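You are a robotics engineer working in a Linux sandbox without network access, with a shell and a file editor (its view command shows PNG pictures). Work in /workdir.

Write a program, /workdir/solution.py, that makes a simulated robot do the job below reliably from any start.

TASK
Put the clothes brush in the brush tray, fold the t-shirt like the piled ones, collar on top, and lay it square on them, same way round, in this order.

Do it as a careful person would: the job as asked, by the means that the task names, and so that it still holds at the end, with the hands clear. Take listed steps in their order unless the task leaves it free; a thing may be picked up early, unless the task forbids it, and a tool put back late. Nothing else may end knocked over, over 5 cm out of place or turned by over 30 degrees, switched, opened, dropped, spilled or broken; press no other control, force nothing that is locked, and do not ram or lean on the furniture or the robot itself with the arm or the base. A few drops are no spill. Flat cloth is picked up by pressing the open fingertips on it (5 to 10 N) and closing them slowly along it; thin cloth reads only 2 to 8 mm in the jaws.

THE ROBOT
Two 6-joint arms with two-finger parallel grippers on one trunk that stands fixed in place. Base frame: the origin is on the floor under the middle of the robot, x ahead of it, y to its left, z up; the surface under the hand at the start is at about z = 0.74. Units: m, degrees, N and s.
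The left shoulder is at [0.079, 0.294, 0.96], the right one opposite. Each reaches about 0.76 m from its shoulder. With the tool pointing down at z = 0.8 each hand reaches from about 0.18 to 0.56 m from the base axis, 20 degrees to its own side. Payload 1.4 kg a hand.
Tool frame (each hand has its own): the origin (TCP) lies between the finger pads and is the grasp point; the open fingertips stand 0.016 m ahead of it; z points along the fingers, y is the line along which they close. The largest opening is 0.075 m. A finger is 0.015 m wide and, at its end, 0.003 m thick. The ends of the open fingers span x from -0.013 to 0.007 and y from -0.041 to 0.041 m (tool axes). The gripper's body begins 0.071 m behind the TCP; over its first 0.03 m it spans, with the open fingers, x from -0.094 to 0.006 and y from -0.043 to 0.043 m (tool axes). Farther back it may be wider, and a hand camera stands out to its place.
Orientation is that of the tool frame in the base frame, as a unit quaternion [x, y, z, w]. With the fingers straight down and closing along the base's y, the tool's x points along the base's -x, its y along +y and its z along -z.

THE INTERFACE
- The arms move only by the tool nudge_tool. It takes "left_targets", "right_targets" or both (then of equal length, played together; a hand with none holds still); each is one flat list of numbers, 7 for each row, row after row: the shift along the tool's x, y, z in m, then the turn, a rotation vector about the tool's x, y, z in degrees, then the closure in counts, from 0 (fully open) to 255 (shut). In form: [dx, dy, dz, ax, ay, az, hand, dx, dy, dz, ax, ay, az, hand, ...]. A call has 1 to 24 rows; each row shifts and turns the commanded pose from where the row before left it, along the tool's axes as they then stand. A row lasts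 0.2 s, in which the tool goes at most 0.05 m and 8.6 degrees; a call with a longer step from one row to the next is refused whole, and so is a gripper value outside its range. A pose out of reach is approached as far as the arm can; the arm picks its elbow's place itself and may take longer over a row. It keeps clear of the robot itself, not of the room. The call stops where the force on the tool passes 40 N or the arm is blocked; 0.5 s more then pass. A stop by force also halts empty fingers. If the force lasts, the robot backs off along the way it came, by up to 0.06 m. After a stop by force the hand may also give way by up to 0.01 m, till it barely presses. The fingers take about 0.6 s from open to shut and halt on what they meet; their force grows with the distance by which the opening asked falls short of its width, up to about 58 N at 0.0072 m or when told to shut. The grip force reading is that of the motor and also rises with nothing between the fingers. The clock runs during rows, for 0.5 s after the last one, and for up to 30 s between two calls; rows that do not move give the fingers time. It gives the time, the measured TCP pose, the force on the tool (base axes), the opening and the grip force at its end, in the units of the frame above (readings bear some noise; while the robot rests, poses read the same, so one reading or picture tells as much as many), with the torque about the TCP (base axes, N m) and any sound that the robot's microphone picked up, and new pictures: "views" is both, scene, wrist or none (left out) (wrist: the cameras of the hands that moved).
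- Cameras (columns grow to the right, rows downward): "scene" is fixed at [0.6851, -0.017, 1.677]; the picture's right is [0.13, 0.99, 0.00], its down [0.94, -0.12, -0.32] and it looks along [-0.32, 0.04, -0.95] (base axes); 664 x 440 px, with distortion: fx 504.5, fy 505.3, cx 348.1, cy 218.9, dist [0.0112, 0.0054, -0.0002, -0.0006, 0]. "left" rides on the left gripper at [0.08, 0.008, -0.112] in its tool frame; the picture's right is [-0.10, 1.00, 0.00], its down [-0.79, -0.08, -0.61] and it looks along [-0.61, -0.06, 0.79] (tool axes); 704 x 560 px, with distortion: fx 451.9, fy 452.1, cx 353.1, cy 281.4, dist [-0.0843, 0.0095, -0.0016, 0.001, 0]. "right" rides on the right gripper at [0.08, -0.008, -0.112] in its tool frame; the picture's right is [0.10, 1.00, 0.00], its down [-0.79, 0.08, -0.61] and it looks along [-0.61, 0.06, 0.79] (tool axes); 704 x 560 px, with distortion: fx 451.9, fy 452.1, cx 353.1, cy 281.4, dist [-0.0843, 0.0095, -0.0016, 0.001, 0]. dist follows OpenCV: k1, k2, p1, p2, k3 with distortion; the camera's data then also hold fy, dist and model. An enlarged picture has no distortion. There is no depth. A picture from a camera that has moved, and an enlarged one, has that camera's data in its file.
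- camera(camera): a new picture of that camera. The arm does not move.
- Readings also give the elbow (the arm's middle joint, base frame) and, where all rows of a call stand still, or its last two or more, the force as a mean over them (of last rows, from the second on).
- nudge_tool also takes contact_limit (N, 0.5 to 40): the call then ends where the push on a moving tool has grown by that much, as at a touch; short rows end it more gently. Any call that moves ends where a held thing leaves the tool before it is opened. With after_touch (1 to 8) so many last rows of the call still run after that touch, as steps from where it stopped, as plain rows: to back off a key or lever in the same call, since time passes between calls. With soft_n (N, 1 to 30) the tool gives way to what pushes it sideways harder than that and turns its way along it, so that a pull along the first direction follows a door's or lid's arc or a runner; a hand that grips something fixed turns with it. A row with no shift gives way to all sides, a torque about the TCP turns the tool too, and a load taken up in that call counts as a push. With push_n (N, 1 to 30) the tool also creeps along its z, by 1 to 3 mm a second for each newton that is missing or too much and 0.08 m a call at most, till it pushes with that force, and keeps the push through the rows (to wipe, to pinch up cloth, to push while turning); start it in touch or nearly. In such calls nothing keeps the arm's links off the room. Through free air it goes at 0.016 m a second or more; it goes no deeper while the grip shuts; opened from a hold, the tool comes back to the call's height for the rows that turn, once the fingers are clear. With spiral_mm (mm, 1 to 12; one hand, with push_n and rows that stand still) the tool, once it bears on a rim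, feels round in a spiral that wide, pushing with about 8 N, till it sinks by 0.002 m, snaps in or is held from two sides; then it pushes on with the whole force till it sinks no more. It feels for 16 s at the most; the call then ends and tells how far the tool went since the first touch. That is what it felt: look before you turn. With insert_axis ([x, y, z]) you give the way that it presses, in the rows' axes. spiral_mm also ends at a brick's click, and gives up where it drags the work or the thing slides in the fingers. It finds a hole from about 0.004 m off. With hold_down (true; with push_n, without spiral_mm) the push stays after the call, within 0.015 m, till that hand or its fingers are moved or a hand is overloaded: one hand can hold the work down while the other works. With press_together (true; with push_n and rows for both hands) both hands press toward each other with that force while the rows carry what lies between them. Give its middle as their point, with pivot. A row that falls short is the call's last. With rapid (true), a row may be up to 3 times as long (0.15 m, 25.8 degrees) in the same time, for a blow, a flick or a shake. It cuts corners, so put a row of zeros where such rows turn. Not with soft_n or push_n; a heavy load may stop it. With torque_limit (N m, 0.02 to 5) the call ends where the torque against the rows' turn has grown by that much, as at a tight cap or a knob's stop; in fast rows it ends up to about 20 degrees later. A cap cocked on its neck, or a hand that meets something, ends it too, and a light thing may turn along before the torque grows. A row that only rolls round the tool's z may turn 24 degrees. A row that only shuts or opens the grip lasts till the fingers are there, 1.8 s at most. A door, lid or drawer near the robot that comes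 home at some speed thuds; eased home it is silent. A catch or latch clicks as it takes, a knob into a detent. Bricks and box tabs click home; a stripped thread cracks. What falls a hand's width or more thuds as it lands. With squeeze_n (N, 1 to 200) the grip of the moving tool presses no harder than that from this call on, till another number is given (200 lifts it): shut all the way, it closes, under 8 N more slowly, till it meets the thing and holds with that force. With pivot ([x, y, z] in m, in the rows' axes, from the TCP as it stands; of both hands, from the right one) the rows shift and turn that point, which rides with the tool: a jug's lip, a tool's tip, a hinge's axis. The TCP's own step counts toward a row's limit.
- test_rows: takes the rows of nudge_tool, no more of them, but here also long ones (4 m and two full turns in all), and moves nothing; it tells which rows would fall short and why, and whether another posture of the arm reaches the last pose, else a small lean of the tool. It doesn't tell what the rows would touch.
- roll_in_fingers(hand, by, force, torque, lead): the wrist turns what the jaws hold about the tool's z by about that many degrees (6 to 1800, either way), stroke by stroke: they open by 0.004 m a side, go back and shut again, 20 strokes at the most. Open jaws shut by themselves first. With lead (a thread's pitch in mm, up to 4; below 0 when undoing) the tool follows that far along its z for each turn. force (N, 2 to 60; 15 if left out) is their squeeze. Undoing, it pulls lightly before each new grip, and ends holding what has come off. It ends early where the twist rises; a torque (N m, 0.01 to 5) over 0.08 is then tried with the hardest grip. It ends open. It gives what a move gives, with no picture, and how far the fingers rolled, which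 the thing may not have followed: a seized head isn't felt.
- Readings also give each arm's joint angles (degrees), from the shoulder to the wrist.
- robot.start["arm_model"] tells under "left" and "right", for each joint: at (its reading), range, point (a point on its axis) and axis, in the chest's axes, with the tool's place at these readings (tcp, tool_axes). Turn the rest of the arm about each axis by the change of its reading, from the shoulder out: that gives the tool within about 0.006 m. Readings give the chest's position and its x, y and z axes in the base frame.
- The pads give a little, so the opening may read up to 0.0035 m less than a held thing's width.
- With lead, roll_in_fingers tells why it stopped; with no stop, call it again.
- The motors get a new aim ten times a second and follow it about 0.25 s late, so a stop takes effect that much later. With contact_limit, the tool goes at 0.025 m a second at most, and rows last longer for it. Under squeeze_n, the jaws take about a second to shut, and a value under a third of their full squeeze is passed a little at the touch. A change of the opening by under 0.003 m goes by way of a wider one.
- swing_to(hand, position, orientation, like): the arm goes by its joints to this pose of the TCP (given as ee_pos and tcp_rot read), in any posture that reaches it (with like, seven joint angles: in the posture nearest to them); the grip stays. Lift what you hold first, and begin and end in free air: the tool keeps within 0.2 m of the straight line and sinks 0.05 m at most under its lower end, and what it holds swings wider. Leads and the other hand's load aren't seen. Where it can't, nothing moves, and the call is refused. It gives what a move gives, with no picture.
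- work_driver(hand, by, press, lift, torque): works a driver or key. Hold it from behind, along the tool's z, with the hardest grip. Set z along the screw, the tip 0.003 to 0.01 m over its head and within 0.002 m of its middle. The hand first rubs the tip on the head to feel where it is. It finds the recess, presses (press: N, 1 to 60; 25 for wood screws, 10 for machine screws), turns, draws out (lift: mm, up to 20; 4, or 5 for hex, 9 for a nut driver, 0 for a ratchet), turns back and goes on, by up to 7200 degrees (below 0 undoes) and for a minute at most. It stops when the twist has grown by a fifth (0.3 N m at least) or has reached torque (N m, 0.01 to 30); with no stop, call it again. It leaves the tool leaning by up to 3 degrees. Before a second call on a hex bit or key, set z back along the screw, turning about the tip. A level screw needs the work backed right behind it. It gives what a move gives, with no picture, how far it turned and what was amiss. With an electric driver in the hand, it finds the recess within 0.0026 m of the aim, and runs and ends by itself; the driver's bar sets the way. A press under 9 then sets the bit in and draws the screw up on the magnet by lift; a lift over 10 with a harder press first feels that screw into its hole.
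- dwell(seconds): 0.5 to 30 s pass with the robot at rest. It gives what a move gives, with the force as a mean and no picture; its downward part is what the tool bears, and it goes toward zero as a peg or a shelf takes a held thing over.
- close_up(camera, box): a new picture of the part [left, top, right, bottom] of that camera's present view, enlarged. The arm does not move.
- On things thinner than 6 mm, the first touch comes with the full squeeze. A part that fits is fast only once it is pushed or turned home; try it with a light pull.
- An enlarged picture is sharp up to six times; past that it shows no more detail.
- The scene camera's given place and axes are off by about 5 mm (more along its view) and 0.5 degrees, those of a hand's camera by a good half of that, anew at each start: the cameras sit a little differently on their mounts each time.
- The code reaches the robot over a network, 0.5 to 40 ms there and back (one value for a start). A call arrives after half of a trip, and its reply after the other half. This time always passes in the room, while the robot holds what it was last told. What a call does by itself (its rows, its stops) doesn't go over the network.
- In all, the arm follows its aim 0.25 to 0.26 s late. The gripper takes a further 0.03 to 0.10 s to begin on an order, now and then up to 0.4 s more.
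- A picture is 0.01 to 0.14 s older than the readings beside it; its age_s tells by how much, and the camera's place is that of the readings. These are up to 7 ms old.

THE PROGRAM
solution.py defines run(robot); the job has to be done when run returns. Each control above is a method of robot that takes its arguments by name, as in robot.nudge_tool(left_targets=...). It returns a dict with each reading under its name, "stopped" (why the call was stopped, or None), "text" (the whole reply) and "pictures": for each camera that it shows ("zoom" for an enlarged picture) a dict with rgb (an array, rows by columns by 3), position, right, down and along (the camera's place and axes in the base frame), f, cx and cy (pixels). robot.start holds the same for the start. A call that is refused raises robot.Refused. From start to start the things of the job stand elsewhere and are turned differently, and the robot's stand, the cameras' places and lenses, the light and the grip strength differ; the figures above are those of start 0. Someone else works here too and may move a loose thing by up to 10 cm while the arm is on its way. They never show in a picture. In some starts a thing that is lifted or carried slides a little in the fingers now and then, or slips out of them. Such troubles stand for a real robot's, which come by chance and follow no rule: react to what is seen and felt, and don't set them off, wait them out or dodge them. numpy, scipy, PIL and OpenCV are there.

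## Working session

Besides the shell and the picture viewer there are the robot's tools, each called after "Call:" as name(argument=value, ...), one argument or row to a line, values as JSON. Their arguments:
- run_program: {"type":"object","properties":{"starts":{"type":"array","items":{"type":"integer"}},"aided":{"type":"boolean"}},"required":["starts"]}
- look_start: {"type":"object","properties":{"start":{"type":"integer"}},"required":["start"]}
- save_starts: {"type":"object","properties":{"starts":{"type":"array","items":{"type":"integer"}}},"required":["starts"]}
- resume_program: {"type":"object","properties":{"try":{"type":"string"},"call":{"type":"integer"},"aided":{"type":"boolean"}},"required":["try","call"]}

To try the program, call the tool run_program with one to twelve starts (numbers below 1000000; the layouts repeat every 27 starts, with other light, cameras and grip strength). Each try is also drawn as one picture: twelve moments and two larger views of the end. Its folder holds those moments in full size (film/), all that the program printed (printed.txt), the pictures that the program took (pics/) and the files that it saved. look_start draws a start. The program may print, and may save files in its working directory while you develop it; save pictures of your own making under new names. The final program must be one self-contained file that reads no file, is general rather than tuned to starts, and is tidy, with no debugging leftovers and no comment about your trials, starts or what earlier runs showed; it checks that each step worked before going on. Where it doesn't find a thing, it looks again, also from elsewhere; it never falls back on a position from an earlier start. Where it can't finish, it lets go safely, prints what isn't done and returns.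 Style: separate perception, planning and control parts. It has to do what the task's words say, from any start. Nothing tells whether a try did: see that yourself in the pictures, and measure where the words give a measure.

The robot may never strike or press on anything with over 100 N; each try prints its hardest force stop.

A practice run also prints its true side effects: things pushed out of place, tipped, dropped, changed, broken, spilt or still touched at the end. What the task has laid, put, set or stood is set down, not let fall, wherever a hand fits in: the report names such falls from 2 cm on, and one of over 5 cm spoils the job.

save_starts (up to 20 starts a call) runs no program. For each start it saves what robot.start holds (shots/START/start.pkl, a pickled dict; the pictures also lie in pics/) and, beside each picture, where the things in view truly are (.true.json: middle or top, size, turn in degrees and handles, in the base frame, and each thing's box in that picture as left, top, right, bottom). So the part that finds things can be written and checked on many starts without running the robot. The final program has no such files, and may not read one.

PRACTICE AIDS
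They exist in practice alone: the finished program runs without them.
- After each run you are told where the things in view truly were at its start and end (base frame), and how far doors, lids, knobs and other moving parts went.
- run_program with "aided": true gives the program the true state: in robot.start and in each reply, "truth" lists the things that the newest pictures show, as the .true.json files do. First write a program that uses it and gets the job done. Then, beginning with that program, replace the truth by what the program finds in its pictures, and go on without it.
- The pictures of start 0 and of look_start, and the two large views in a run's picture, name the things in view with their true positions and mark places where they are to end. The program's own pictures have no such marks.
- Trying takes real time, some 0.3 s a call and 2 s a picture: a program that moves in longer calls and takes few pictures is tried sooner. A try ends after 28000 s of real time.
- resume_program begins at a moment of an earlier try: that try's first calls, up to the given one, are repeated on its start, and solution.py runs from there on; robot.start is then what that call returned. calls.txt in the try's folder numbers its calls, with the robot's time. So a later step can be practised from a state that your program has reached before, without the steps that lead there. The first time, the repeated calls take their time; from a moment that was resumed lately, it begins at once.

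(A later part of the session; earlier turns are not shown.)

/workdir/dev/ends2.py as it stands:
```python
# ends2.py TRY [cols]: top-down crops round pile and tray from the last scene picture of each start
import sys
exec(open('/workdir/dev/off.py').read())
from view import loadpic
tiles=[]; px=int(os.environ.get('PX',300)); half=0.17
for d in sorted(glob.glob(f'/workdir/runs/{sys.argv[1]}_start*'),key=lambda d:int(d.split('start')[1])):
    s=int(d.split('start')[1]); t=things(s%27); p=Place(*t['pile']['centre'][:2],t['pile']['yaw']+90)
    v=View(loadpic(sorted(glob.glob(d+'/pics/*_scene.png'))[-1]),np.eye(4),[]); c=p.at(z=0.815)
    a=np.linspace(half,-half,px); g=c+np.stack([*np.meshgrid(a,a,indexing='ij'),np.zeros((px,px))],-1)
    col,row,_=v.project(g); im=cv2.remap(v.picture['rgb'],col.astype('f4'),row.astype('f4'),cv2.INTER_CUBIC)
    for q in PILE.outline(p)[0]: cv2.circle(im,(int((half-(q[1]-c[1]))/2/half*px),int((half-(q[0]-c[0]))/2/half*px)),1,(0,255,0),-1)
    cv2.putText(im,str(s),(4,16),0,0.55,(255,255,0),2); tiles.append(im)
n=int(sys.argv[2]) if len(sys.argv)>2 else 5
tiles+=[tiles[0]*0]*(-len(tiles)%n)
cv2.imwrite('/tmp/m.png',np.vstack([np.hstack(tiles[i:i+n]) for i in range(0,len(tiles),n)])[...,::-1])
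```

View /tmp/m.png

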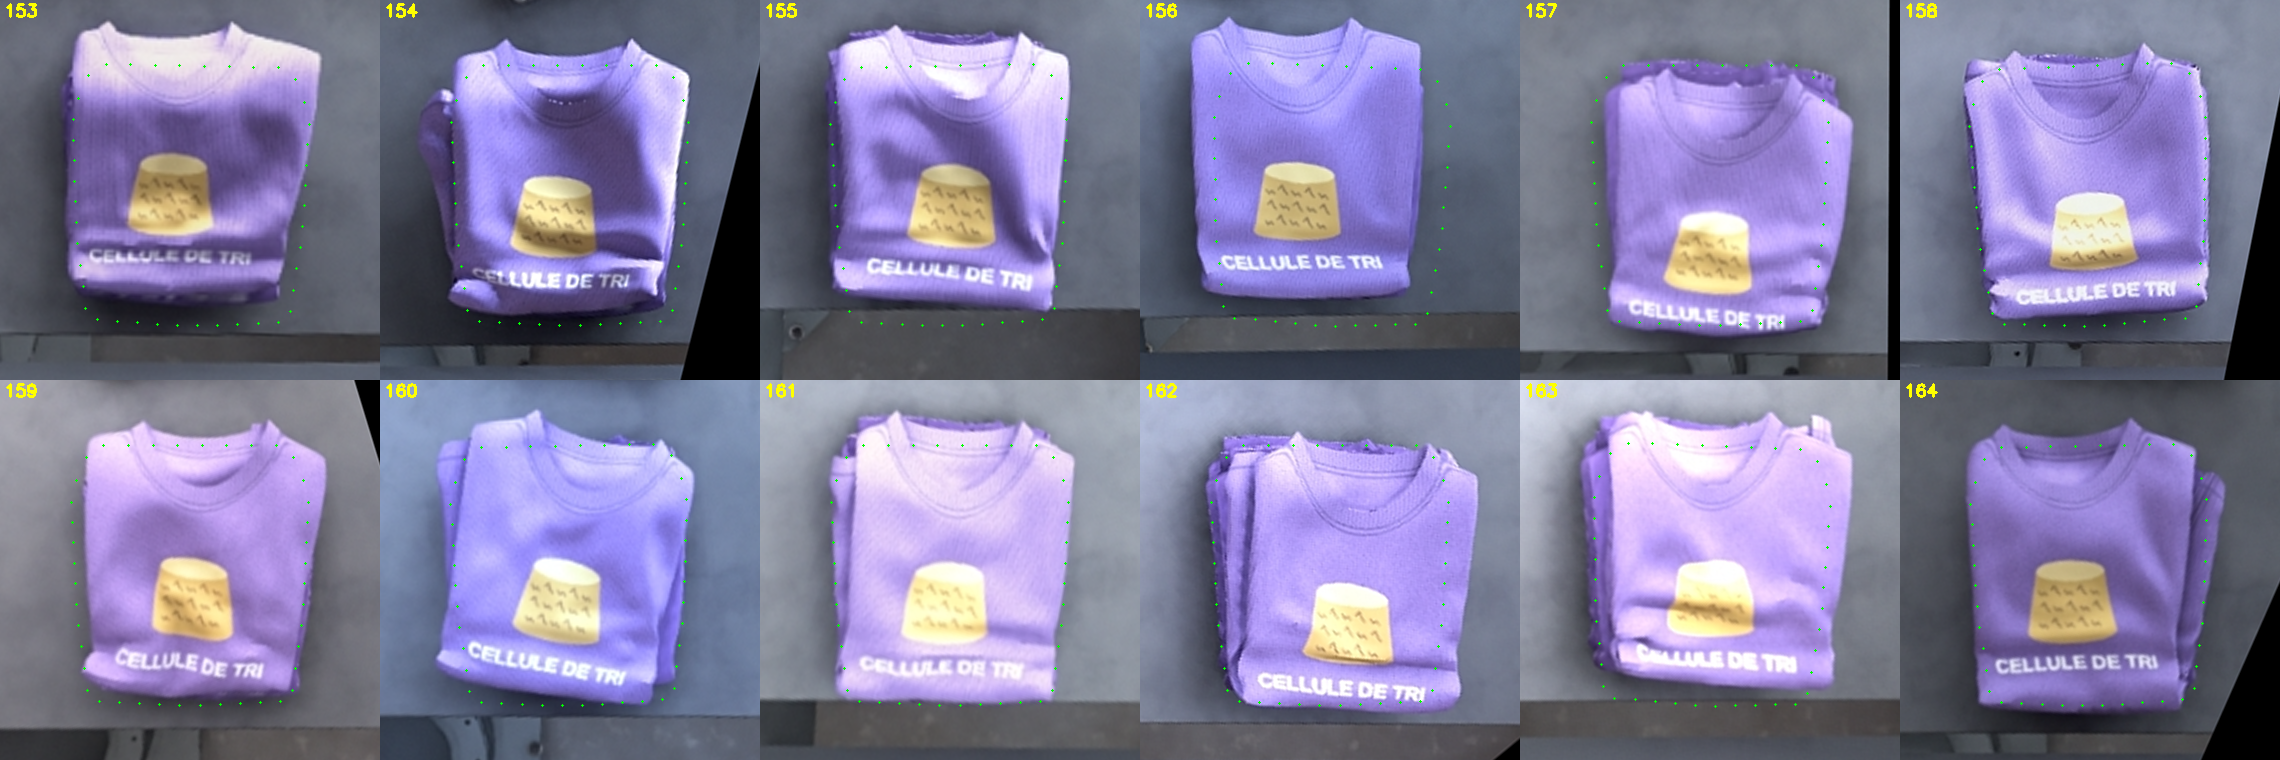

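```bash
cd /workdir && head -c 2500 runs/050_start156/calls.txt; echo; for s in 049_start141 049_start144 049_start145 049_start146 050_start156 050_start163 050_start164; do echo "$s: $(ls runs/$s/pics/*.png | sed 's/.*\///; s/.png//; s/_scene/s/; s/_left/L/; s/_right/R/' | tr '\n' ' ')"; done
```

```text
1 1.5 s swing_to
2 3.3 s swing_to
3 3.4 s camera
4 3.5 s camera
5 4.5 s swing_to
6 4.5 s camera
7 5.8 s swing_to
8 5.8 s camera
9 7.1 s swing_to
10 7.1 s camera
11 8.4 s swing_to
12 10.4 s swing_to
13 10.4 s camera
14 11.5 s swing_to
15 11.5 s camera
16 12.7 s swing_to
17 12.7 s camera
18 14.2 s swing_to
19 14.9 s camera
20 14.9 s camera
21 15.1 s camera
22 17.2 s swing_to
23 18.2 s nudge_tool
24 18.2 s camera
25 19.6 s nudge_tool
26 23.5 s nudge_tool
27 25.7 s nudge_tool
28 25.8 s camera
29 26.5 s nudge_tool
30 27.6 s nudge_tool
31 28.5 s nudge_tool
32 29.7 s nudge_tool
33 30.4 s nudge_tool
34 32.1 s swing_to
35 32.1 s camera
36 32.2 s camera
37 34.6 s swing_to
38 35.6 s nudge_tool
39 35.6 s camera
40 37.0 s nudge_tool
41 40.1 s nudge_tool
42 42.0 s nudge_tool
43 42.0 s camera
44 43.3 s nudge_tool
45 43.3 s camera
46 44.1 s nudge_tool
47 45.9 s nudge_tool
48 47.0 s nudge_tool
49 48.0 s nudge_tool
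50 49.1 s nudge_tool
51 50.0 s nudge_tool
52 51.5 s swing_to
53 51.5 s camera
54 51.6 s camera
55 52.0 s camera
56 53.7 s swing_to
57 54.8 s nudge_tool
58 54.8 s camera
59 56.0 s nudge_tool
60 56.9 s nudge_tool
61 58.2 s nudge_tool
62 59.5 s nudge_tool
63 67.1 s nudge_tool
64 70.7 s nudge_tool
65 71.8 s nudge_tool
66 72.7 s nudge_tool
67 73.5 s nudge_tool
68 74.9 s swing_to
69 74.9 s camera
70 74.9 s camera
71 76.3 s swing_to
72 77.9 s nudge_tool
73 77.9 s camera
74 79.1 s nudge_tool
75 80.0 s nudge_tool
76 81.3 s nudge_tool
77 82.7 s nudge_tool
78 85.4 s nudge_tool
79 88.7 s nudge_tool
80 89.8 s nudge_tool
81 90.8 s nudge_tool
82 91.5 s nudge_tool
83 92.9 s swing_to
84 92.9 s camera
85 93.0 s camera
86 94.4 s swing_to
87 95.5 s nudge_tool
88 96.6 s nudge_tool
89 97.6 s nudge_tool
90 98.9 s nudge_tool
91 100.2 s nudge_tool
92 103.1 s nudge_tool
93 104.3 s nudge_tool
94 105.7 s swing_to
95 105.7 s camera
96 107.1 s swing_to
97 107.2 s camera
98 108.6 s swing_to
99 109.9 s swing_to
100 111.0 s nudge_tool
101 111.0 s camera
102 112.1 s nudge_tool
103 113.0 s nudge_tool
104 114.4 s nudge_tool
105 115.7 s nudge_tool
106 123.0 s nudge_tool
107 125.9 s nudge_tool
108 127.0 s nudge_tool
109 128.0 s nudge_tool
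110 128.7 s nudge_tool
111 130.0 s swing_to
112 130.0 s camera
113 131.4 s swing_to
114 131.5 s camera
115 132.9 s swing_to
116 134.3 s swing_to
117 134.4 s camera
118 135.8 s swing_to
119 137.5 s swing_to
120 139.4 s nudge_tool
121 139.4 s camera
122 140.6 s nudge_tool
123 141.5 s nudge_tool
124 142.8 s nudge_tool
125 144.1 s nudge_tool
126 147.7 s nudge_tool
127 1
049_start141: 000L 000R 000s 003s 004s 006L 008L 010L 014R 016R 018R 021s 022s 023s 026R 037s 038s 041R 046s 048s 057s 058s 059s 062L 075s 076s 079L 093s 094s 106s 109L 122s 126L 127R 134s 142s 143s 155s 156s 160L 161R 168s 176s 
049_start144: 000L 000R 000s 003s 004s 006L 008L 010L 014R 016R 018R 021s 022s 023s 026R 031s 033s 042s 043s 044s 047L 060s 061s 064L 077s 078s 089s 092L 105s 108L 120s 124L 125R 132s 140s 141s 152s 153s 157L 158R 165s 173s 
049_start145: 000L 000R 000s 003s 004s 006L 008L 010L 014R 016R 018R 021s 022s 023s 026R 032s 034s 043s 044s 045s 048L 061s 062s 065L 079s 080s 092s 094L 099L 112s 114L 120L 121R 128s 136s 137s 149s 150s 154L 155R 161s 169s 
049_start146: 000L 000R 000s 003s 004s 006L 008L 010L 014R 016R 018R 021s 022s 023s 026R 037s 038s 041R 046s 048s 057s 058s 059s 062L 075s 076s 079L 093s 094s 096L 109s 111L 115L 127s 129L 135L 136R 143s 151s 152s 164s 165s 169L 170R 177s 185s 
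050_start156: 000L 000R 000s 003s 004s 006L 008L 010L 014R 016R 018R 020s 021s 022s 025R 030s 038s 039s 042R 047s 049s 058s 059s 060s 063L 077s 078s 081L 095s 096s 108s 110L 114L 128s 130L 133L 138L 151s 153L 158L 159R 166s 175s 176s 188s 189s 193L 194R 201s 207s 
050_start163: 000L 000R 000s 003s 004s 006L 008L 010L 014R 016R 018R 021s 022s 023s 026R 031s 033s 042s 043s 044s 047L 060s 061s 064L 078s 079s 081L 084L 098s 100L 103L 108L 121s 123L 126L 130L 135L 136R 143s 151s 153L 155s 167s 168s 172L 173R 179s 187s 
050_start164: 000L 000R 000s 003s 004s 006L 008L 010L 014R 016R 018R 021s 022s 023s 026R 031s 033s 042s 043s 044s 047L 059s 060s 063L 077s 078s 090s 093L 106s 110L 111R 119s 127s 128s 141s 142s 146L 147R 154s 162s 
```

```bash
cd /workdir && cat dev/vm.py; cat dev/build.sh; ls dev
```

```text
import sys,glob,os
from PIL import Image, ImageDraw
# usage: vm.py cols width pattern...   (patterns relative to runs/)
cols=int(sys.argv[1]); w=int(sys.argv[2]); fs=[]
for p in sys.argv[3:]: fs+=sorted(glob.glob('/workdir/runs/'+p),key=lambda f:(os.path.dirname(f),f))
ims=[Image.open(f).convert('RGB') for f in fs]; ims=[i.resize((w,i.height*w//i.width),Image.LANCZOS) for i in ims]
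rows=[ims[i:i+cols] for i in range(0,len(ims),cols)]; H=[max(i.height for i in r) for r in rows]
M=Image.new('RGB',(w*cols,sum(H)))
for k,(f,i) in enumerate(zip(fs,ims)):
    d=ImageDraw.Draw(i); t=f.split('runs/')[1].split('/')[0][4:]+' '+os.path.basename(f)[:-4]; d.rectangle((0,0,6*len(t)+4,12),fill=(0,0,0)); d.text((2,0),t,fill=(255,255,0))
    M.paste(i,((k%cols)*w,sum(H[:k//cols])))
M.save('/tmp/m.png'); print(M.size,len(fs))
#!/bin/bash
# build.sh [extra files appended before the debug wrapper]; "final" builds the plain program
cd /workdir
if [ "$1" = final ]; then cat src/[0-9]_*.py > solution.py; else cat src/[0-9]_*.py "$@" dev/dbg.py > solution.py; fi
python3 -m py_compile solution.py && wc -l solution.py
__pycache__
brushset.py
build.sh
crops.py
dbg.py
ends.py
ends2.py
fin.py
kin.py
last.sh
lg.sh
lib.py
mock.py
mont.py
off.py
over.py
r1.py
stages.py
sum.sh
t.py
truth.py
view.py
vm.py
```

```bash
cd /workdir && python3 dev/vm.py 4 480 '049_start141/pics/023_scene.png' '049_start141/pics/026_right.png' '049_start141/pics/037_scene.png' '049_start141/pics/057_scene.png' '049_start146/pics/023_scene.png' '049_start146/pics/026_right.png' '049_start146/pics/037_scene.png' '049_start146/pics/057_scene.png' '050_start156/pics/022_scene.png' '050_start156/pics/030_scene.png' '050_start156/pics/038_scene.png' '050_start156/pics/058_scene.png' && cp /tmp/m.png /tmp/m1.png; PX=260 python3 dev/stages.py 050 156 163 164 157; cp /tmp/m.png /tmp/m2.png
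```

```text
(1920, 1080) 12
```

View /tmp/m1.png

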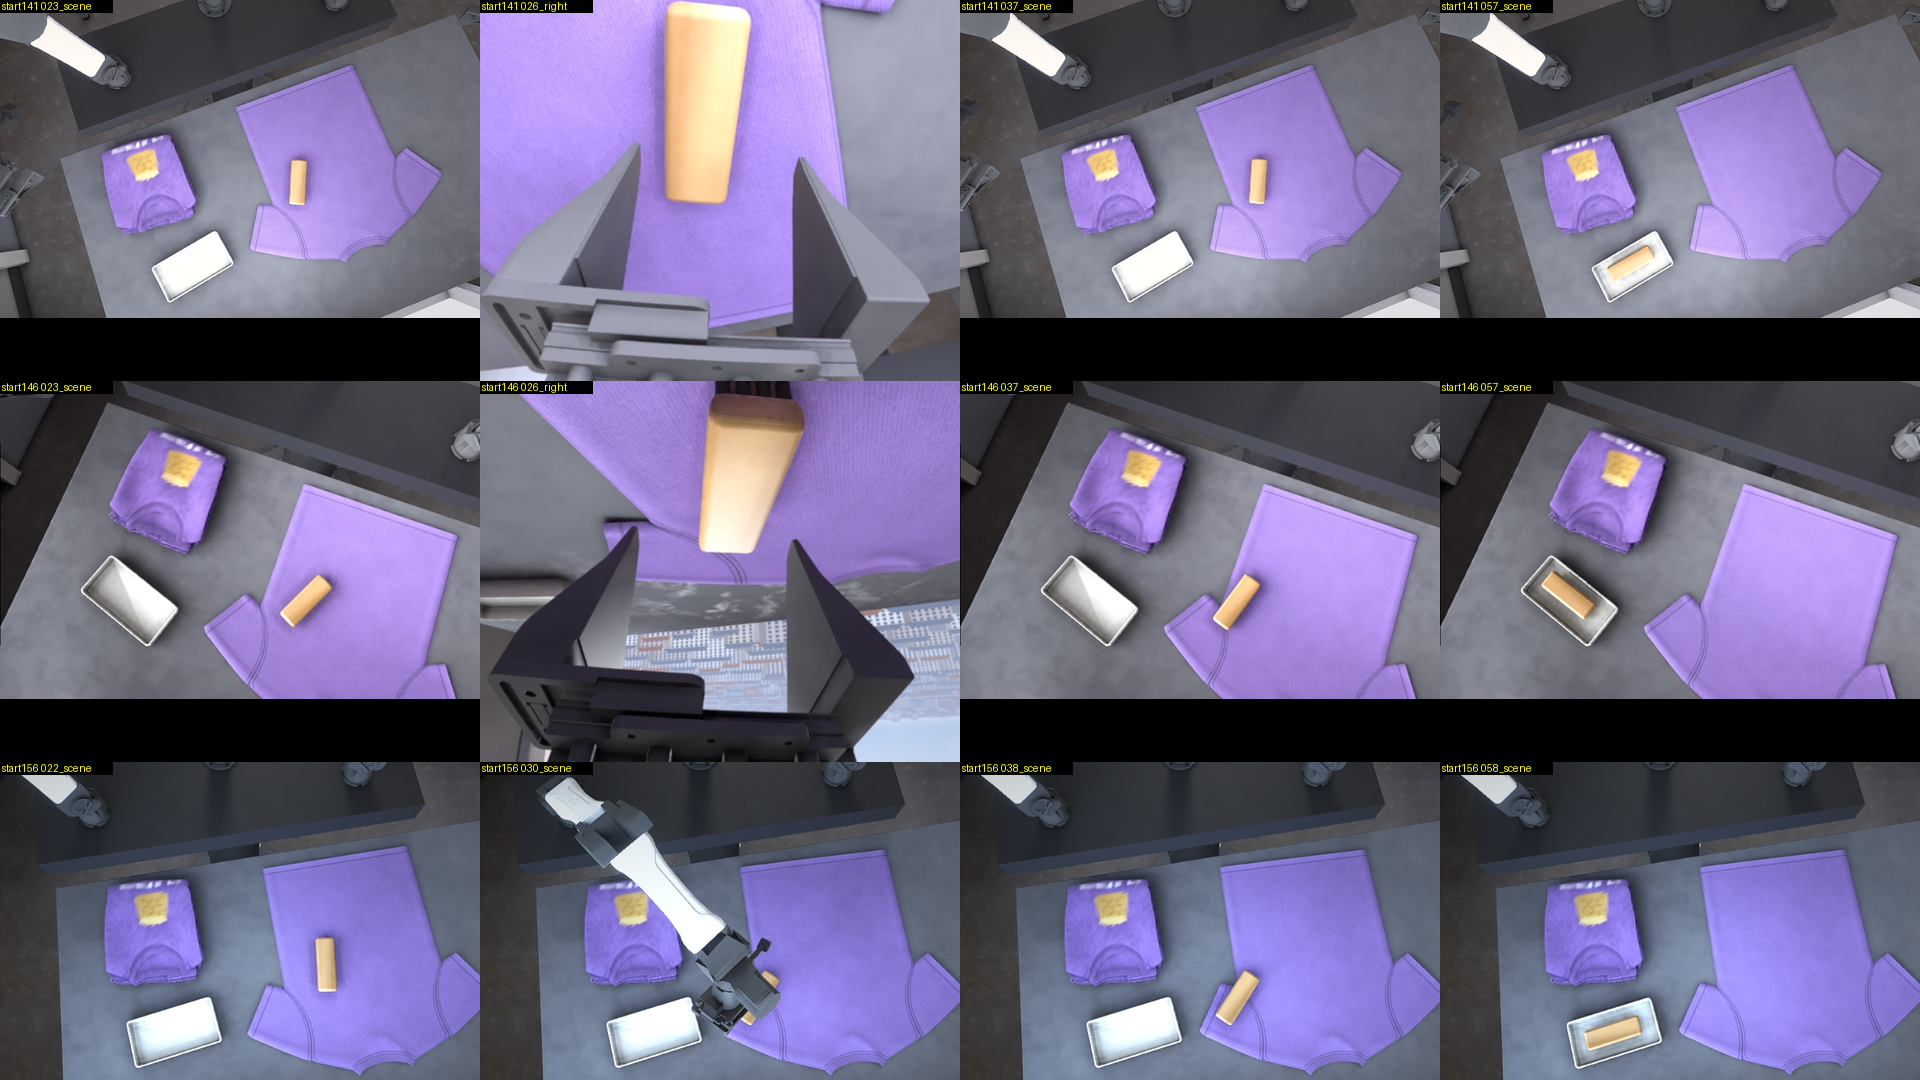

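View /tmp/m2.png

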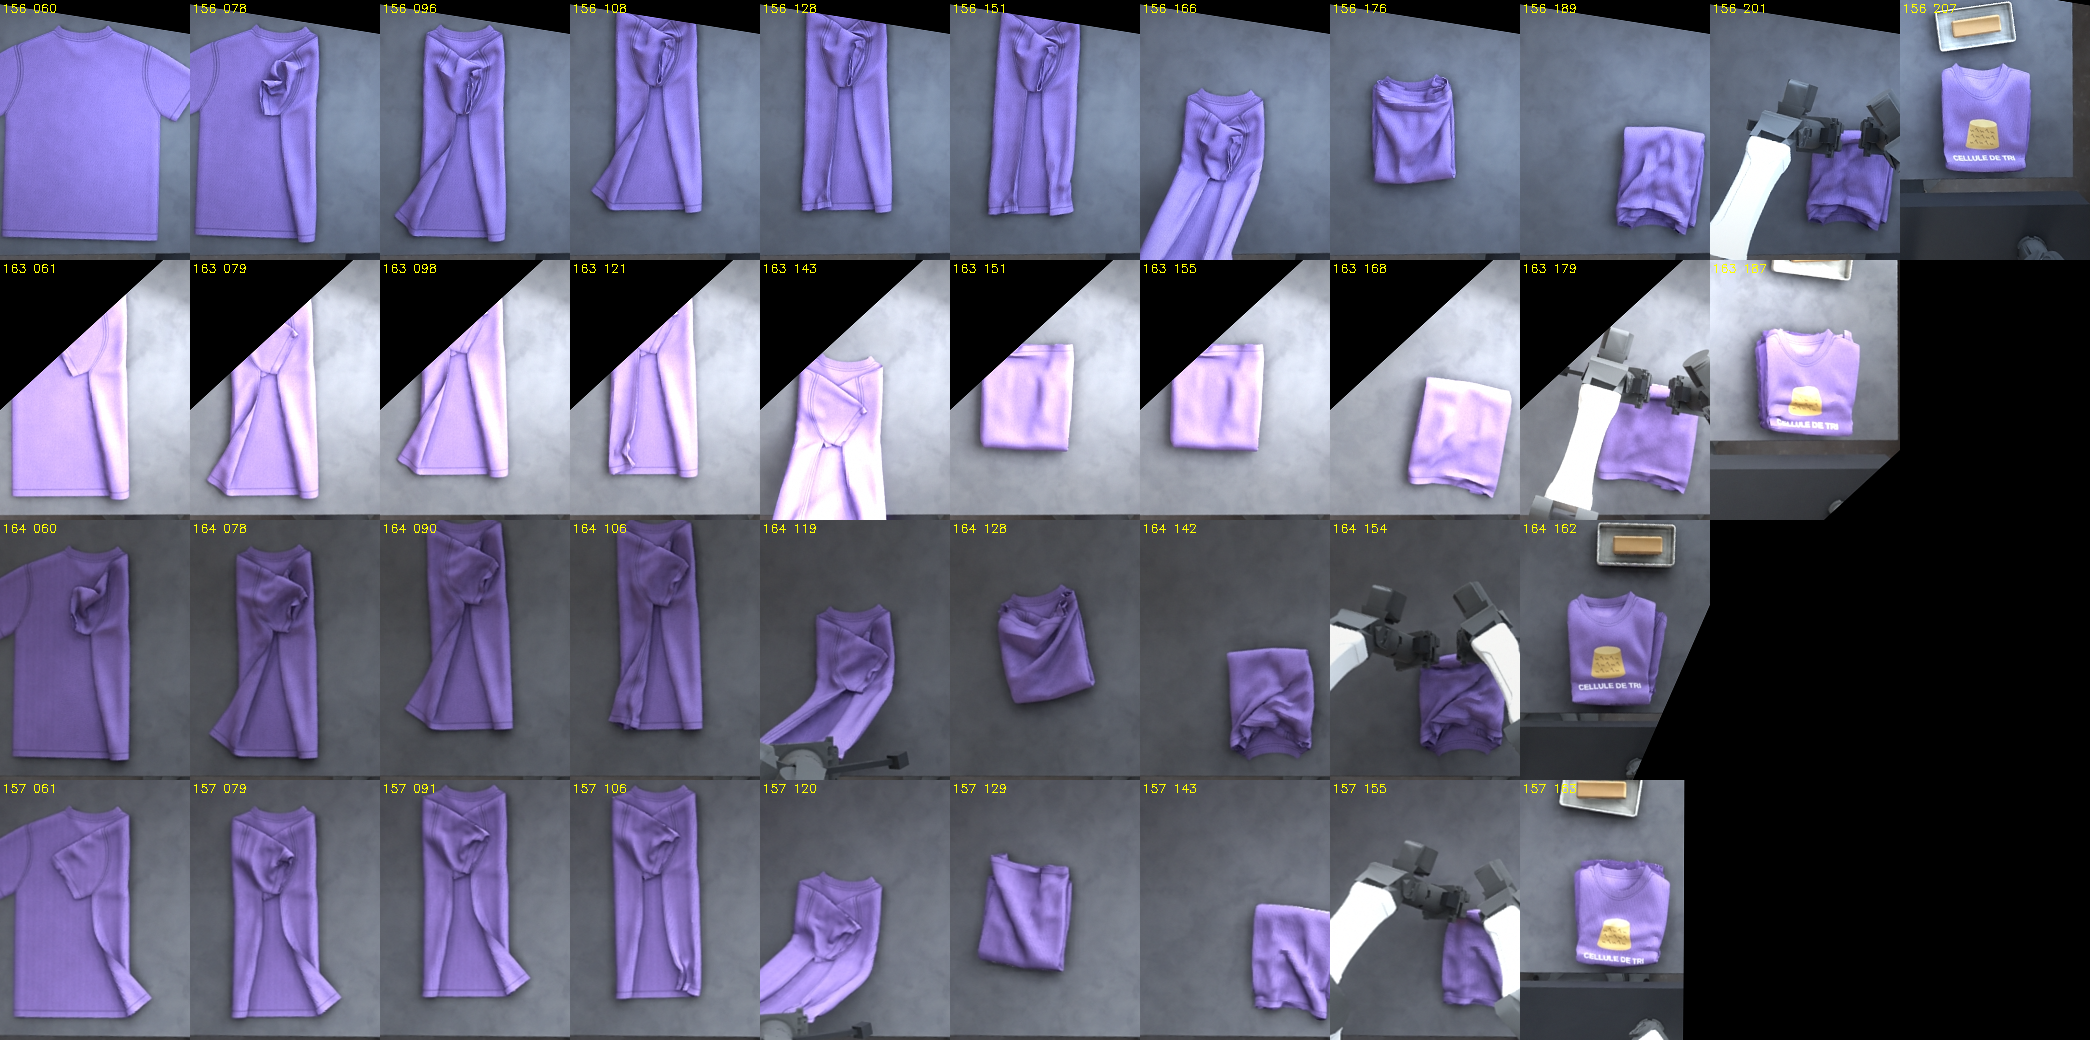

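Call:
run_program(
  starts=[165,166,167,168,169,170,171,172,173,174,175,176],
)

```text
start 165: the program ran to its end; ended at 182 s after 151 calls; force stops 0; side effects: none; picture: runs/051_start165/film.png
truly, at the start (base frame, m): clothes brush middle [0.47, 0.14, 0.761], turned -25.0 degrees; brush tray top [0.628, -0.176, 0.744], turned -86.0 degrees; purple t-shirt middle [0.469, 0.24, 0.742], its own corners (two of the hem, then the upper outer ends) [[0.209, 0.058, 0.742], [0.209, 0.422, 0.743], [0.596, 0.515, 0.743], [0.596, -0.035, 0.743]], the middle of its top edge [0.693, 0.24, 0.742], 100% lying open; folded purple t-shirt middle [0.327, -0.21, 0.792], turned -87.0 degrees; folded purple t-shirt middle [0.329, -0.207, 0.771], turned -86.0 degrees; folded purple t-shirt middle [0.334, -0.214, 0.75], turned -89.0 degrees
truly, at the end (base frame, m): clothes brush middle [0.627, -0.169, 0.761], turned -84.0 degrees; brush tray top [0.628, -0.176, 0.744], turned -86.0 degrees; purple t-shirt middle [0.33, -0.202, 0.816], its own corners (two of the hem, then the upper outer ends) [[0.418, -0.147, 0.809], [0.446, -0.264, 0.806], [0.38, -0.195, 0.807], [0.38, -0.259, 0.825]], the middle of its top edge [0.447, -0.2, 0.802], 27% lying open; folded purple t-shirt middle [0.327, -0.21, 0.792], turned -87.0 degrees; folded purple t-shirt middle [0.329, -0.207, 0.771], turned -86.0 degrees; folded purple t-shirt middle [0.334, -0.214, 0.75], turned -89.0 degrees

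start 166: the program ran to its end; ended at 160 s after 131 calls; force stops 0; side effects: none; picture: runs/051_start166/film.png
truly, at the start (base frame, m): clothes brush middle [0.52, 0.09, 0.761], turned -25.0 degrees; brush tray top [0.721, -0.203, 0.744], turned -82.0 degrees; purple t-shirt middle [0.519, 0.19, 0.742], its own corners (two of the hem, then the upper outer ends) [[0.259, 0.008, 0.742], [0.259, 0.372, 0.743], [0.646, 0.465, 0.743], [0.646, -0.085, 0.743]], the middle of its top edge [0.743, 0.19, 0.742], 100% lying open; folded purple t-shirt middle [0.378, -0.247, 0.792], turned -90.0 degrees; folded purple t-shirt middle [0.378, -0.246, 0.771], turned -88.0 degrees; folded purple t-shirt middle [0.382, -0.253, 0.75], turned -91.0 degrees
truly, at the end (base frame, m): clothes brush middle [0.736, -0.192, 0.761], turned -80.0 degrees; brush tray top [0.721, -0.203, 0.744], turned -82.0 degrees; purple t-shirt middle [0.39, -0.241, 0.815], its own corners (two of the hem, then the upper outer ends) [[0.5, -0.191, 0.797], [0.504, -0.321, 0.809], [0.446, -0.209, 0.819], [0.425, -0.3, 0.816]], the middle of its top edge [0.508, -0.267, 0.8], 28% lying open; folded purple t-shirt middle [0.378, -0.247, 0.792], turned -90.0 degrees; folded purple t-shirt middle [0.378, -0.246, 0.771], turned -88.0 degrees; folded purple t-shirt middle [0.382, -0.253, 0.75], turned -91.0 degrees

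start 167: the program ran to its end; ended at 155 s after 126 calls; force stops 0; side effects: none; picture: runs/051_start167/film.png
truly, at the start (base frame, m): clothes brush middle [0.464, 0.153, 0.761], turned 2.0 degrees; brush tray top [0.603, -0.209, 0.744], turned -98.0 degrees; purple t-shirt middle [0.469, 0.24, 0.742], its own corners (two of the hem, then the upper outer ends) [[0.209, 0.058, 0.742], [0.209, 0.422, 0.743], [0.596, 0.515, 0.743], [0.596, -0.035, 0.743]], the middle of its top edge [0.693, 0.24, 0.742], 100% lying open; folded purple t-shirt middle [0.333, -0.22, 0.792], turned -91.0 degrees; folded purple t-shirt middle [0.331, -0.22, 0.771], turned -90.0 degrees; brush tray middle [0.603, -0.209, 0.752], turned -98.0 degrees
truly, at the end (base frame, m): clothes brush middle [0.614, -0.204, 0.761], turned -92.0 degrees; brush tray top [0.603, -0.209, 0.744], turned -98.0 degrees; purple t-shirt middle [0.343, -0.219, 0.813], its own corners (two of the hem, then the upper outer ends) [[0.459, -0.139, 0.803], [0.449, -0.295, 0.81], [0.406, -0.202, 0.807], [0.38, -0.291, 0.823]], the middle of its top edge [0.461, -0.244, 0.802], 29% lying open; folded purple t-shirt middle [0.333, -0.22, 0.792], turned -91.0 degrees; folded purple t-shirt middle [0.331, -0.22, 0.771], turned -90.0 degrees; folded purple t-shirt middle [0.336, -0.227, 0.75], turned -92.0 degrees

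start 168: the program ran to its end; ended at 199 s after 160 calls; force stops 0; side effects: none; picture: runs/051_start168/film.png
truly, at the start (base frame, m): clothes brush middle [0.47, 0.04, 0.761], turned -25.0 degrees; brush tray top [0.574, -0.296, 0.744], turned -81.0 degrees; purple t-shirt middle [0.469, 0.14, 0.742], its own corners (two of the hem, then the upper outer ends) [[0.209, -0.042, 0.742], [0.209, 0.322, 0.743], [0.596, 0.415, 0.743], [0.596, -0.135, 0.743]], the middle of its top edge [0.693, 0.14, 0.742], 100% lying open; folded purple t-shirt middle [0.333, -0.331, 0.792], turned -92.0 degrees; folded purple t-shirt middle [0.33, -0.332, 0.771], turned -91.0 degrees; folded purple t-shirt middle [0.336, -0.339, 0.75], turned -94.0 degrees; brush tray middle [0.574, -0.296, 0.752], turned -81.0 degrees
truly, at the end (base frame, m): clothes brush middle [0.568, -0.339, 0.761], turned -82.0 degrees; brush tray top [0.571, -0.352, 0.744], turned -83.0 degrees; purple t-shirt middle [0.337, -0.338, 0.814], its own corners (two of the hem, then the upper outer ends) [[0.464, -0.273, 0.805], [0.448, -0.452, 0.8], [0.402, -0.325, 0.807], [0.358, -0.409, 0.816]], the middle of its top edge [0.452, -0.347, 0.811], 28% lying open; folded purple t-shirt middle [0.333, -0.331, 0.792], turned -92.0 degrees; folded purple t-shirt middle [0.33, -0.332, 0.771], turned -91.0 degrees; folded purple t-shirt middle [0.336, -0.339, 0.75], turned -94.0 degrees; brush tray middle [0.571, -0.352, 0.752], turned -83.0 degrees

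start 169: the program ran to its end; ended at 145 s after 118 calls; force stops 0; side effects: none; picture: runs/051_start169/film.png
truly, at the start (base frame, m): clothes brush middle [0.517, 0.097, 0.761], turned -12.0 degrees; brush tray top [0.658, -0.208, 0.744], turned -121.0 degrees; purple t-shirt middle [0.519, 0.19, 0.742], its own corners (two of the hem, then the upper outer ends) [[0.259, 0.008, 0.742], [0.259, 0.372, 0.743], [0.646, 0.465, 0.743], [0.646, -0.085, 0.743]], the middle of its top edge [0.743, 0.19, 0.742], 100% lying open; folded purple t-shirt middle [0.383, -0.24, 0.792], turned -88.0 degrees; folded purple t-shirt middle [0.384, -0.238, 0.771], turned -87.0 degrees; folded purple t-shirt middle [0.388, -0.245, 0.75], turned -90.0 degrees
truly, at the end (base frame, m): clothes brush middle [0.651, -0.214, 0.761], turned 57.0 degrees; brush tray top [0.658, -0.208, 0.744], turned -121.0 degrees; purple t-shirt middle [0.384, -0.233, 0.816], its own corners (two of the hem, then the upper outer ends) [[0.493, -0.179, 0.804], [0.501, -0.296, 0.81], [0.44, -0.195, 0.826], [0.409, -0.312, 0.823]], the middle of its top edge [0.503, -0.25, 0.806], 27% lying open; folded purple t-shirt middle [0.383, -0.24, 0.792], turned -88.0 degrees; folded purple t-shirt middle [0.384, -0.238, 0.771], turned -87.0 degrees; folded purple t-shirt middle [0.388, -0.245, 0.75], turned -90.0 degrees

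start 170: the program ran to its end; ended at 146 s after 126 calls; force stops 0; side effects: none; picture: runs/051_start170/film.png
truly, at the start (base frame, m): clothes brush middle [0.467, 0.062, 0.761], turned 0.0 degrees; brush tray top [0.658, -0.272, 0.744], turned -99.0 degrees; purple t-shirt middle [0.469, 0.14, 0.742], its own corners (two of the hem, then the upper outer ends) [[0.209, -0.042, 0.742], [0.209, 0.322, 0.743], [0.596, 0.415, 0.743], [0.596, -0.135, 0.743]], the middle of its top edge [0.693, 0.14, 0.742], 100% lying open; folded purple t-shirt middle [0.332, -0.261, 0.792], turned -92.0 degrees; folded purple t-shirt middle [0.329, -0.262, 0.771], turned -91.0 degrees; folded purple t-shirt middle [0.335, -0.27, 0.75], turned -94.0 degrees; brush tray middle [0.658, -0.272, 0.752], turned -99.0 degrees
truly, at the end (base frame, m): clothes brush middle [0.662, -0.283, 0.761], turned -92.0 degrees; brush tray top [0.658, -0.272, 0.744], turned -99.0 degrees; purple t-shirt middle [0.329, -0.262, 0.815], its own corners (two of the hem, then the upper outer ends) [[0.454, -0.192, 0.811], [0.438, -0.366, 0.816], [0.369, -0.253, 0.807], [0.363, -0.303, 0.814]], the middle of its top edge [0.443, -0.281, 0.808], 29% lying open; folded purple t-shirt middle [0.332, -0.261, 0.792], turned -92.0 degrees; folded purple t-shirt middle [0.329, -0.262, 0.771], turned -91.0 degrees; folded purple t-shirt middle [0.335, -0.27, 0.75], turned -94.0 degrees

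start 171: the program ran to its end; ended at 185 s after 158 calls; force stops 0; side effects: none; picture: runs/051_start171/film.png
truly, at the start (base frame, m): clothes brush middle [0.471, 0.044, 0.761], turned -23.0 degrees; brush tray top [0.601, -0.259, 0.744], turned -54.0 degrees; purple t-shirt middle [0.469, 0.14, 0.742], its own corners (two of the hem, then the upper outer ends) [[0.209, -0.042, 0.742], [0.209, 0.322, 0.743], [0.596, 0.415, 0.743], [0.596, -0.135, 0.743]], the middle of its top edge [0.693, 0.14, 0.742], 100% lying open; folded purple t-shirt middle [0.334, -0.316, 0.792], turned -90.0 degrees; folded purple t-shirt middle [0.334, -0.314, 0.771], turned -89.0 degrees; folded purple t-shirt middle [0.337, -0.322, 0.75], turned -91.0 degrees; brush tray middle [0.601, -0.259, 0.752], turned -54.0 degrees
truly, at the end (base frame, m): clothes brush middle [0.6, -0.261, 0.761], turned -55.0 degrees; brush tray top [0.601, -0.259, 0.744], turned -54.0 degrees; purple t-shirt middle [0.333, -0.314, 0.815], its own corners (two of the hem, then the upper outer ends) [[0.444, -0.257, 0.807], [0.445, -0.423, 0.806], [0.384, -0.316, 0.807], [0.381, -0.372, 0.812]], the middle of its top edge [0.45, -0.309, 0.805], 28% lying open; folded purple t-shirt middle [0.334, -0.316, 0.792], turned -90.0 degrees; folded purple t-shirt middle [0.334, -0.314, 0.771], turned -89.0 degrees; folded purple t-shirt middle [0.337, -0.322, 0.75], turned -91.0 degrees

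start 172: the program ran to its end; ended at 209 s after 155 calls; force stops 0; side effects: none; picture: runs/051_start172/film.png
truly, at the start (base frame, m): clothes brush middle [0.47, 0.09, 0.761], turned -25.0 degrees; brush tray top [0.685, -0.241, 0.744], turned -52.0 degrees; purple t-shirt middle [0.469, 0.19, 0.742], its own corners (two of the hem, then the upper outer ends) [[0.209, 0.008, 0.742], [0.209, 0.372, 0.743], [0.596, 0.465, 0.743], [0.596, -0.085, 0.743]], the middle of its top edge [0.693, 0.19, 0.742], 100% lying open; folded purple t-shirt middle [0.333, -0.254, 0.792], turned -89.0 degrees; folded purple t-shirt middle [0.334, -0.252, 0.771], turned -88.0 degrees; folded purple t-shirt middle [0.337, -0.259, 0.75], turned -90.0 degrees
truly, at the end (base frame, m): clothes brush middle [0.685, -0.233, 0.761], turned -51.0 degrees; brush tray top [0.685, -0.241, 0.744], turned -52.0 degrees; purple t-shirt middle [0.335, -0.256, 0.817], its own corners (two of the hem, then the upper outer ends) [[0.459, -0.203, 0.802], [0.445, -0.345, 0.807], [0.396, -0.236, 0.82], [0.378, -0.296, 0.816]], the middle of its top edge [0.448, -0.265, 0.81], 26% lying open; folded purple t-shirt middle [0.333, -0.254, 0.792], turned -89.0 degrees; folded purple t-shirt middle [0.334, -0.252, 0.771], turned -88.0 degrees; folded purple t-shirt middle [0.337, -0.259, 0.75], turned -90.0 degrees

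start 173: the program ran to its end; ended at 150 s after 128 calls; force stops 0; side effects: none; picture: runs/051_start173/film.png
truly, at the start (base frame, m): clothes brush middle [0.462, 0.094, 0.761], turned -26.0 degrees; brush tray top [0.587, -0.259, 0.744], turned -108.0 degrees; purple t-shirt middle [0.469, 0.19, 0.742], its own corners (two of the hem, then the upper outer ends) [[0.209, 0.008, 0.742], [0.209, 0.372, 0.743], [0.596, 0.465, 0.743], [0.596, -0.085, 0.743]], the middle of its top edge [0.693, 0.19, 0.742], 100% lying open; folded purple t-shirt middle [0.334, -0.263, 0.792], turned -91.0 degrees; folded purple t-shirt middle [0.332, -0.263, 0.771], turned -90.0 degrees; folded purple t-shirt middle [0.337, -0.271, 0.75], turned -93.0 degrees; brush tray middle [0.587, -0.259, 0.752], turned -108.0 degrees
truly, at the end (base frame, m): clothes brush middle [0.58, -0.247, 0.761], turned 71.0 degrees; brush tray top [0.587, -0.259, 0.744], turned -108.0 degrees; purple t-shirt middle [0.32, -0.256, 0.82], its own corners (two of the hem, then the upper outer ends) [[0.408, -0.182, 0.804], [0.415, -0.321, 0.816], [0.381, -0.231, 0.816], [0.344, -0.341, 0.825]], the middle of its top edge [0.436, -0.275, 0.805], 25% lying open; folded purple t-shirt middle [0.334, -0.263, 0.792], turned -91.0 degrees; folded purple t-shirt middle [0.332, -0.263, 0.771], turned -90.0 degrees; folded purple t-shirt middle [0.337, -0.271, 0.75], turned -93.0 degrees

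start 174: the program ran to its end; ended at 166 s after 141 calls; force stops 0; side effects: none; picture: runs/051_start174/film.png
truly, at the start (base frame, m): clothes brush middle [0.47, 0.14, 0.761], turned -25.0 degrees; brush tray top [0.592, -0.197, 0.744], turned -90.0 degrees; purple t-shirt middle [0.469, 0.24, 0.742], its own corners (two of the hem, then the upper outer ends) [[0.209, 0.058, 0.742], [0.209, 0.422, 0.743], [0.596, 0.515, 0.743], [0.596, -0.035, 0.743]], the middle of its top edge [0.693, 0.24, 0.742], 100% lying open; folded purple t-shirt middle [0.331, -0.204, 0.792], turned -93.0 degrees; folded purple t-shirt middle [0.328, -0.205, 0.771], turned -92.0 degrees; folded purple t-shirt middle [0.334, -0.213, 0.75], turned -95.0 degrees; brush tray middle [0.592, -0.197, 0.752], turned -90.0 degrees
truly, at the end (base frame, m): clothes brush middle [0.593, -0.195, 0.761], turned -90.0 degrees; brush tray top [0.592, -0.197, 0.744], turned -90.0 degrees; purple t-shirt middle [0.34, -0.204, 0.817], its own corners (two of the hem, then the upper outer ends) [[0.471, -0.17, 0.803], [0.423, -0.274, 0.806], [0.388, -0.146, 0.815], [0.362, -0.283, 0.827]], the middle of its top edge [0.45, -0.228, 0.802], 25% lying open; folded purple t-shirt middle [0.331, -0.204, 0.792], turned -93.0 degrees; folded purple t-shirt middle [0.328, -0.205, 0.771], turned -92.0 degrees; folded purple t-shirt middle [0.334, -0.213, 0.75], turned -95.0 degrees

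start 175: the program ran to its end; ended at 175 s after 140 calls; force stops 0; side effects: none; picture: runs/051_start175/film.png
truly, at the start (base frame, m): clothes brush middle [0.47, 0.04, 0.761], turned -25.0 degrees; brush tray top [0.586, -0.294, 0.744], turned -65.0 degrees; purple t-shirt middle [0.469, 0.14, 0.742], its own corners (two of the hem, then the upper outer ends) [[0.209, -0.042, 0.742], [0.209, 0.322, 0.743], [0.596, 0.415, 0.743], [0.596, -0.135, 0.743]], the middle of its top edge [0.693, 0.14, 0.742], 100% lying open; folded purple t-shirt middle [0.327, -0.315, 0.792], turned -89.0 degrees; folded purple t-shirt middle [0.328, -0.314, 0.771], turned -88.0 degrees; folded purple t-shirt middle [0.331, -0.321, 0.75], turned -91.0 degrees; brush tray middle [0.586, -0.294, 0.752], turned -65.0 degrees
truly, at the end (base frame, m): clothes brush middle [0.585, -0.299, 0.761], turned -65.0 degrees; brush tray top [0.586, -0.294, 0.744], turned -65.0 degrees; purple t-shirt middle [0.334, -0.33, 0.816], its own corners (two of the hem, then the upper outer ends) [[0.45, -0.262, 0.808], [0.45, -0.425, 0.782], [0.399, -0.314, 0.825], [0.377, -0.38, 0.816]], the middle of its top edge [0.443, -0.32, 0.807], 26% lying open; folded purple t-shirt middle [0.327, -0.315, 0.792], turned -89.0 degrees; folded purple t-shirt middle [0.328, -0.314, 0.771], turned -88.0 degrees; folded purple t-shirt middle [0.331, -0.321, 0.75], turned -91.0 degrees

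start 176: the program ran to its end; ended at 176 s after 141 calls; force stops 0; side effects: none; picture: runs/051_start176/film.png
truly, at the start (base frame, m): clothes brush middle [0.465, 0.134, 0.761], turned 5.0 degrees; brush tray top [0.595, -0.227, 0.744], turned -72.0 degrees; purple t-shirt middle [0.469, 0.24, 0.742], its own corners (two of the hem, then the upper outer ends) [[0.209, 0.058, 0.742], [0.209, 0.422, 0.743], [0.596, 0.515, 0.743], [0.596, -0.035, 0.743]], the middle of its top edge [0.693, 0.24, 0.742], 100% lying open; folded purple t-shirt middle [0.334, -0.216, 0.792], turned -90.0 degrees; folded purple t-shirt middle [0.334, -0.214, 0.771], turned -89.0 degrees; folded purple t-shirt middle [0.337, -0.222, 0.75], turned -91.0 degrees; brush tray middle [0.595, -0.227, 0.752], turned -72.0 degrees
truly, at the end (base frame, m): clothes brush middle [0.586, -0.226, 0.761], turned -71.0 degrees; brush tray top [0.595, -0.227, 0.744], turned -72.0 degrees; purple t-shirt middle [0.331, -0.204, 0.818], its own corners (two of the hem, then the upper outer ends) [[0.427, -0.125, 0.804], [0.424, -0.271, 0.822], [0.388, -0.188, 0.807], [0.371, -0.256, 0.833]], the middle of its top edge [0.451, -0.219, 0.803], 26% lying open; folded purple t-shirt middle [0.334, -0.216, 0.792], turned -90.0 degrees; folded purple t-shirt middle [0.334, -0.214, 0.771], turned -89.0 degrees; folded purple t-shirt middle [0.337, -0.222, 0.75], turned -91.0 degrees
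```

```bash
cd /workdir && for f in runs/051_start*/printed.txt; do echo "$f: $(cat $f)"; done; for s in runs/051_start*; do echo "$s: $(ls $s/pics/*.png | sed 's/.*\///; s/.png//; s/_scene/s/; s/_left/L/; s/_right/R/' | tail -n +12 | head -16 | tr '\n' ' ')"; done; V=1 python3 dev/over.py 051; PX=380 python3 dev/ends2.py 051 6; cp /tmp/m.png /tmp/m2.png; python3 dev/vm.py 4 480 '051_start168/pics/0[0-5]?_scene.png' ; cp /tmp/m.png /tmp/m1.png
```

```text
runs/051_start165/printed.txt: 
runs/051_start166/printed.txt: 
runs/051_start167/printed.txt: 
runs/051_start168/printed.txt: 
runs/051_start169/printed.txt: 
runs/051_start170/printed.txt: 
runs/051_start171/printed.txt: 
runs/051_start172/printed.txt: 
runs/051_start173/printed.txt: 
runs/051_start174/printed.txt: 
runs/051_start175/printed.txt: 
runs/051_start176/printed.txt: 
runs/051_start165: 021s 022s 023s 026R 031s 033s 042s 043s 044s 047L 060s 061s 064L 077s 078s 080L 
runs/051_start166: 021s 022s 023s 026R 031s 033s 042s 043s 044s 047L 060s 061s 064L 076s 077s 080L 
runs/051_start167: 021s 022s 023s 026R 031s 033s 042s 043s 044s 047L 059s 060s 063L 076s 077s 088s 
runs/051_start168: 021s 022s 023s 026R 031s 033s 042s 043s 046R 051s 053s 062s 063s 064s 067L 079s 
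runs/051_start169: 021s 022s 023s 026R 031s 033s 042s 043s 044s 047L 059s 060s 063L 077s 078s 082L 
runs/051_start170: 021s 022s 023s 026R 031s 033s 042s 043s 044s 047L 059s 060s 063L 075s 076s 087s 
runs/051_start171: 021s 022s 023s 026R 032s 034s 043s 044s 045s 048L 060s 061s 064L 076s 077s 079L 
runs/051_start172: 021s 022s 023s 026R 032s 034s 043s 044s 045s 048L 061s 062s 065L 079s 080s 092s 
runs/051_start173: 021s 022s 023s 026R 031s 033s 042s 043s 044s 047L 061s 062s 065L 078s 079s 091s 
runs/051_start174: 020s 021s 022s 025R 030s 032s 041s 042s 043s 046L 058s 059s 062L 074s 075s 086s 
runs/051_start175: 021s 022s 023s 026R 031s 033s 042s 043s 044s 047L 059s 060s 063L 077s 078s 090s 
runs/051_start176: 020s 021s 022s 025R 030s 032s 041s 042s 043s 046L 058s 059s 062L 076s 077s 089s 
166 far 150 near 113 left 120 right 116 width 237 at fold 213 at collar 228
171 far 133 near 130 left 118 right 124 width 243 at fold 207 at collar 243
172 far 137 near 125 left 109 right 115 width 225 at fold 201 at collar 225
173 far 124 near 145 left 134 right 104 width 238 at fold 199 at collar 235
174 far 146 near 122 left 109 right 102 width 211 at fold 203 at collar 211
175 far 134 near 123 left 115 right 131 width 246 at fold 213 at collar 246
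176 far 131 near 126 left 120 right 104 width 225 at fold 210 at collar 222
051 7 mean far 136 near 126 left 118 right 114 width 232 at fold 206 at collar 230
051 7 max  far 150 near 145 left 134 right 131 width 246 at fold 213 at collar 246
(1920, 954) 12
```

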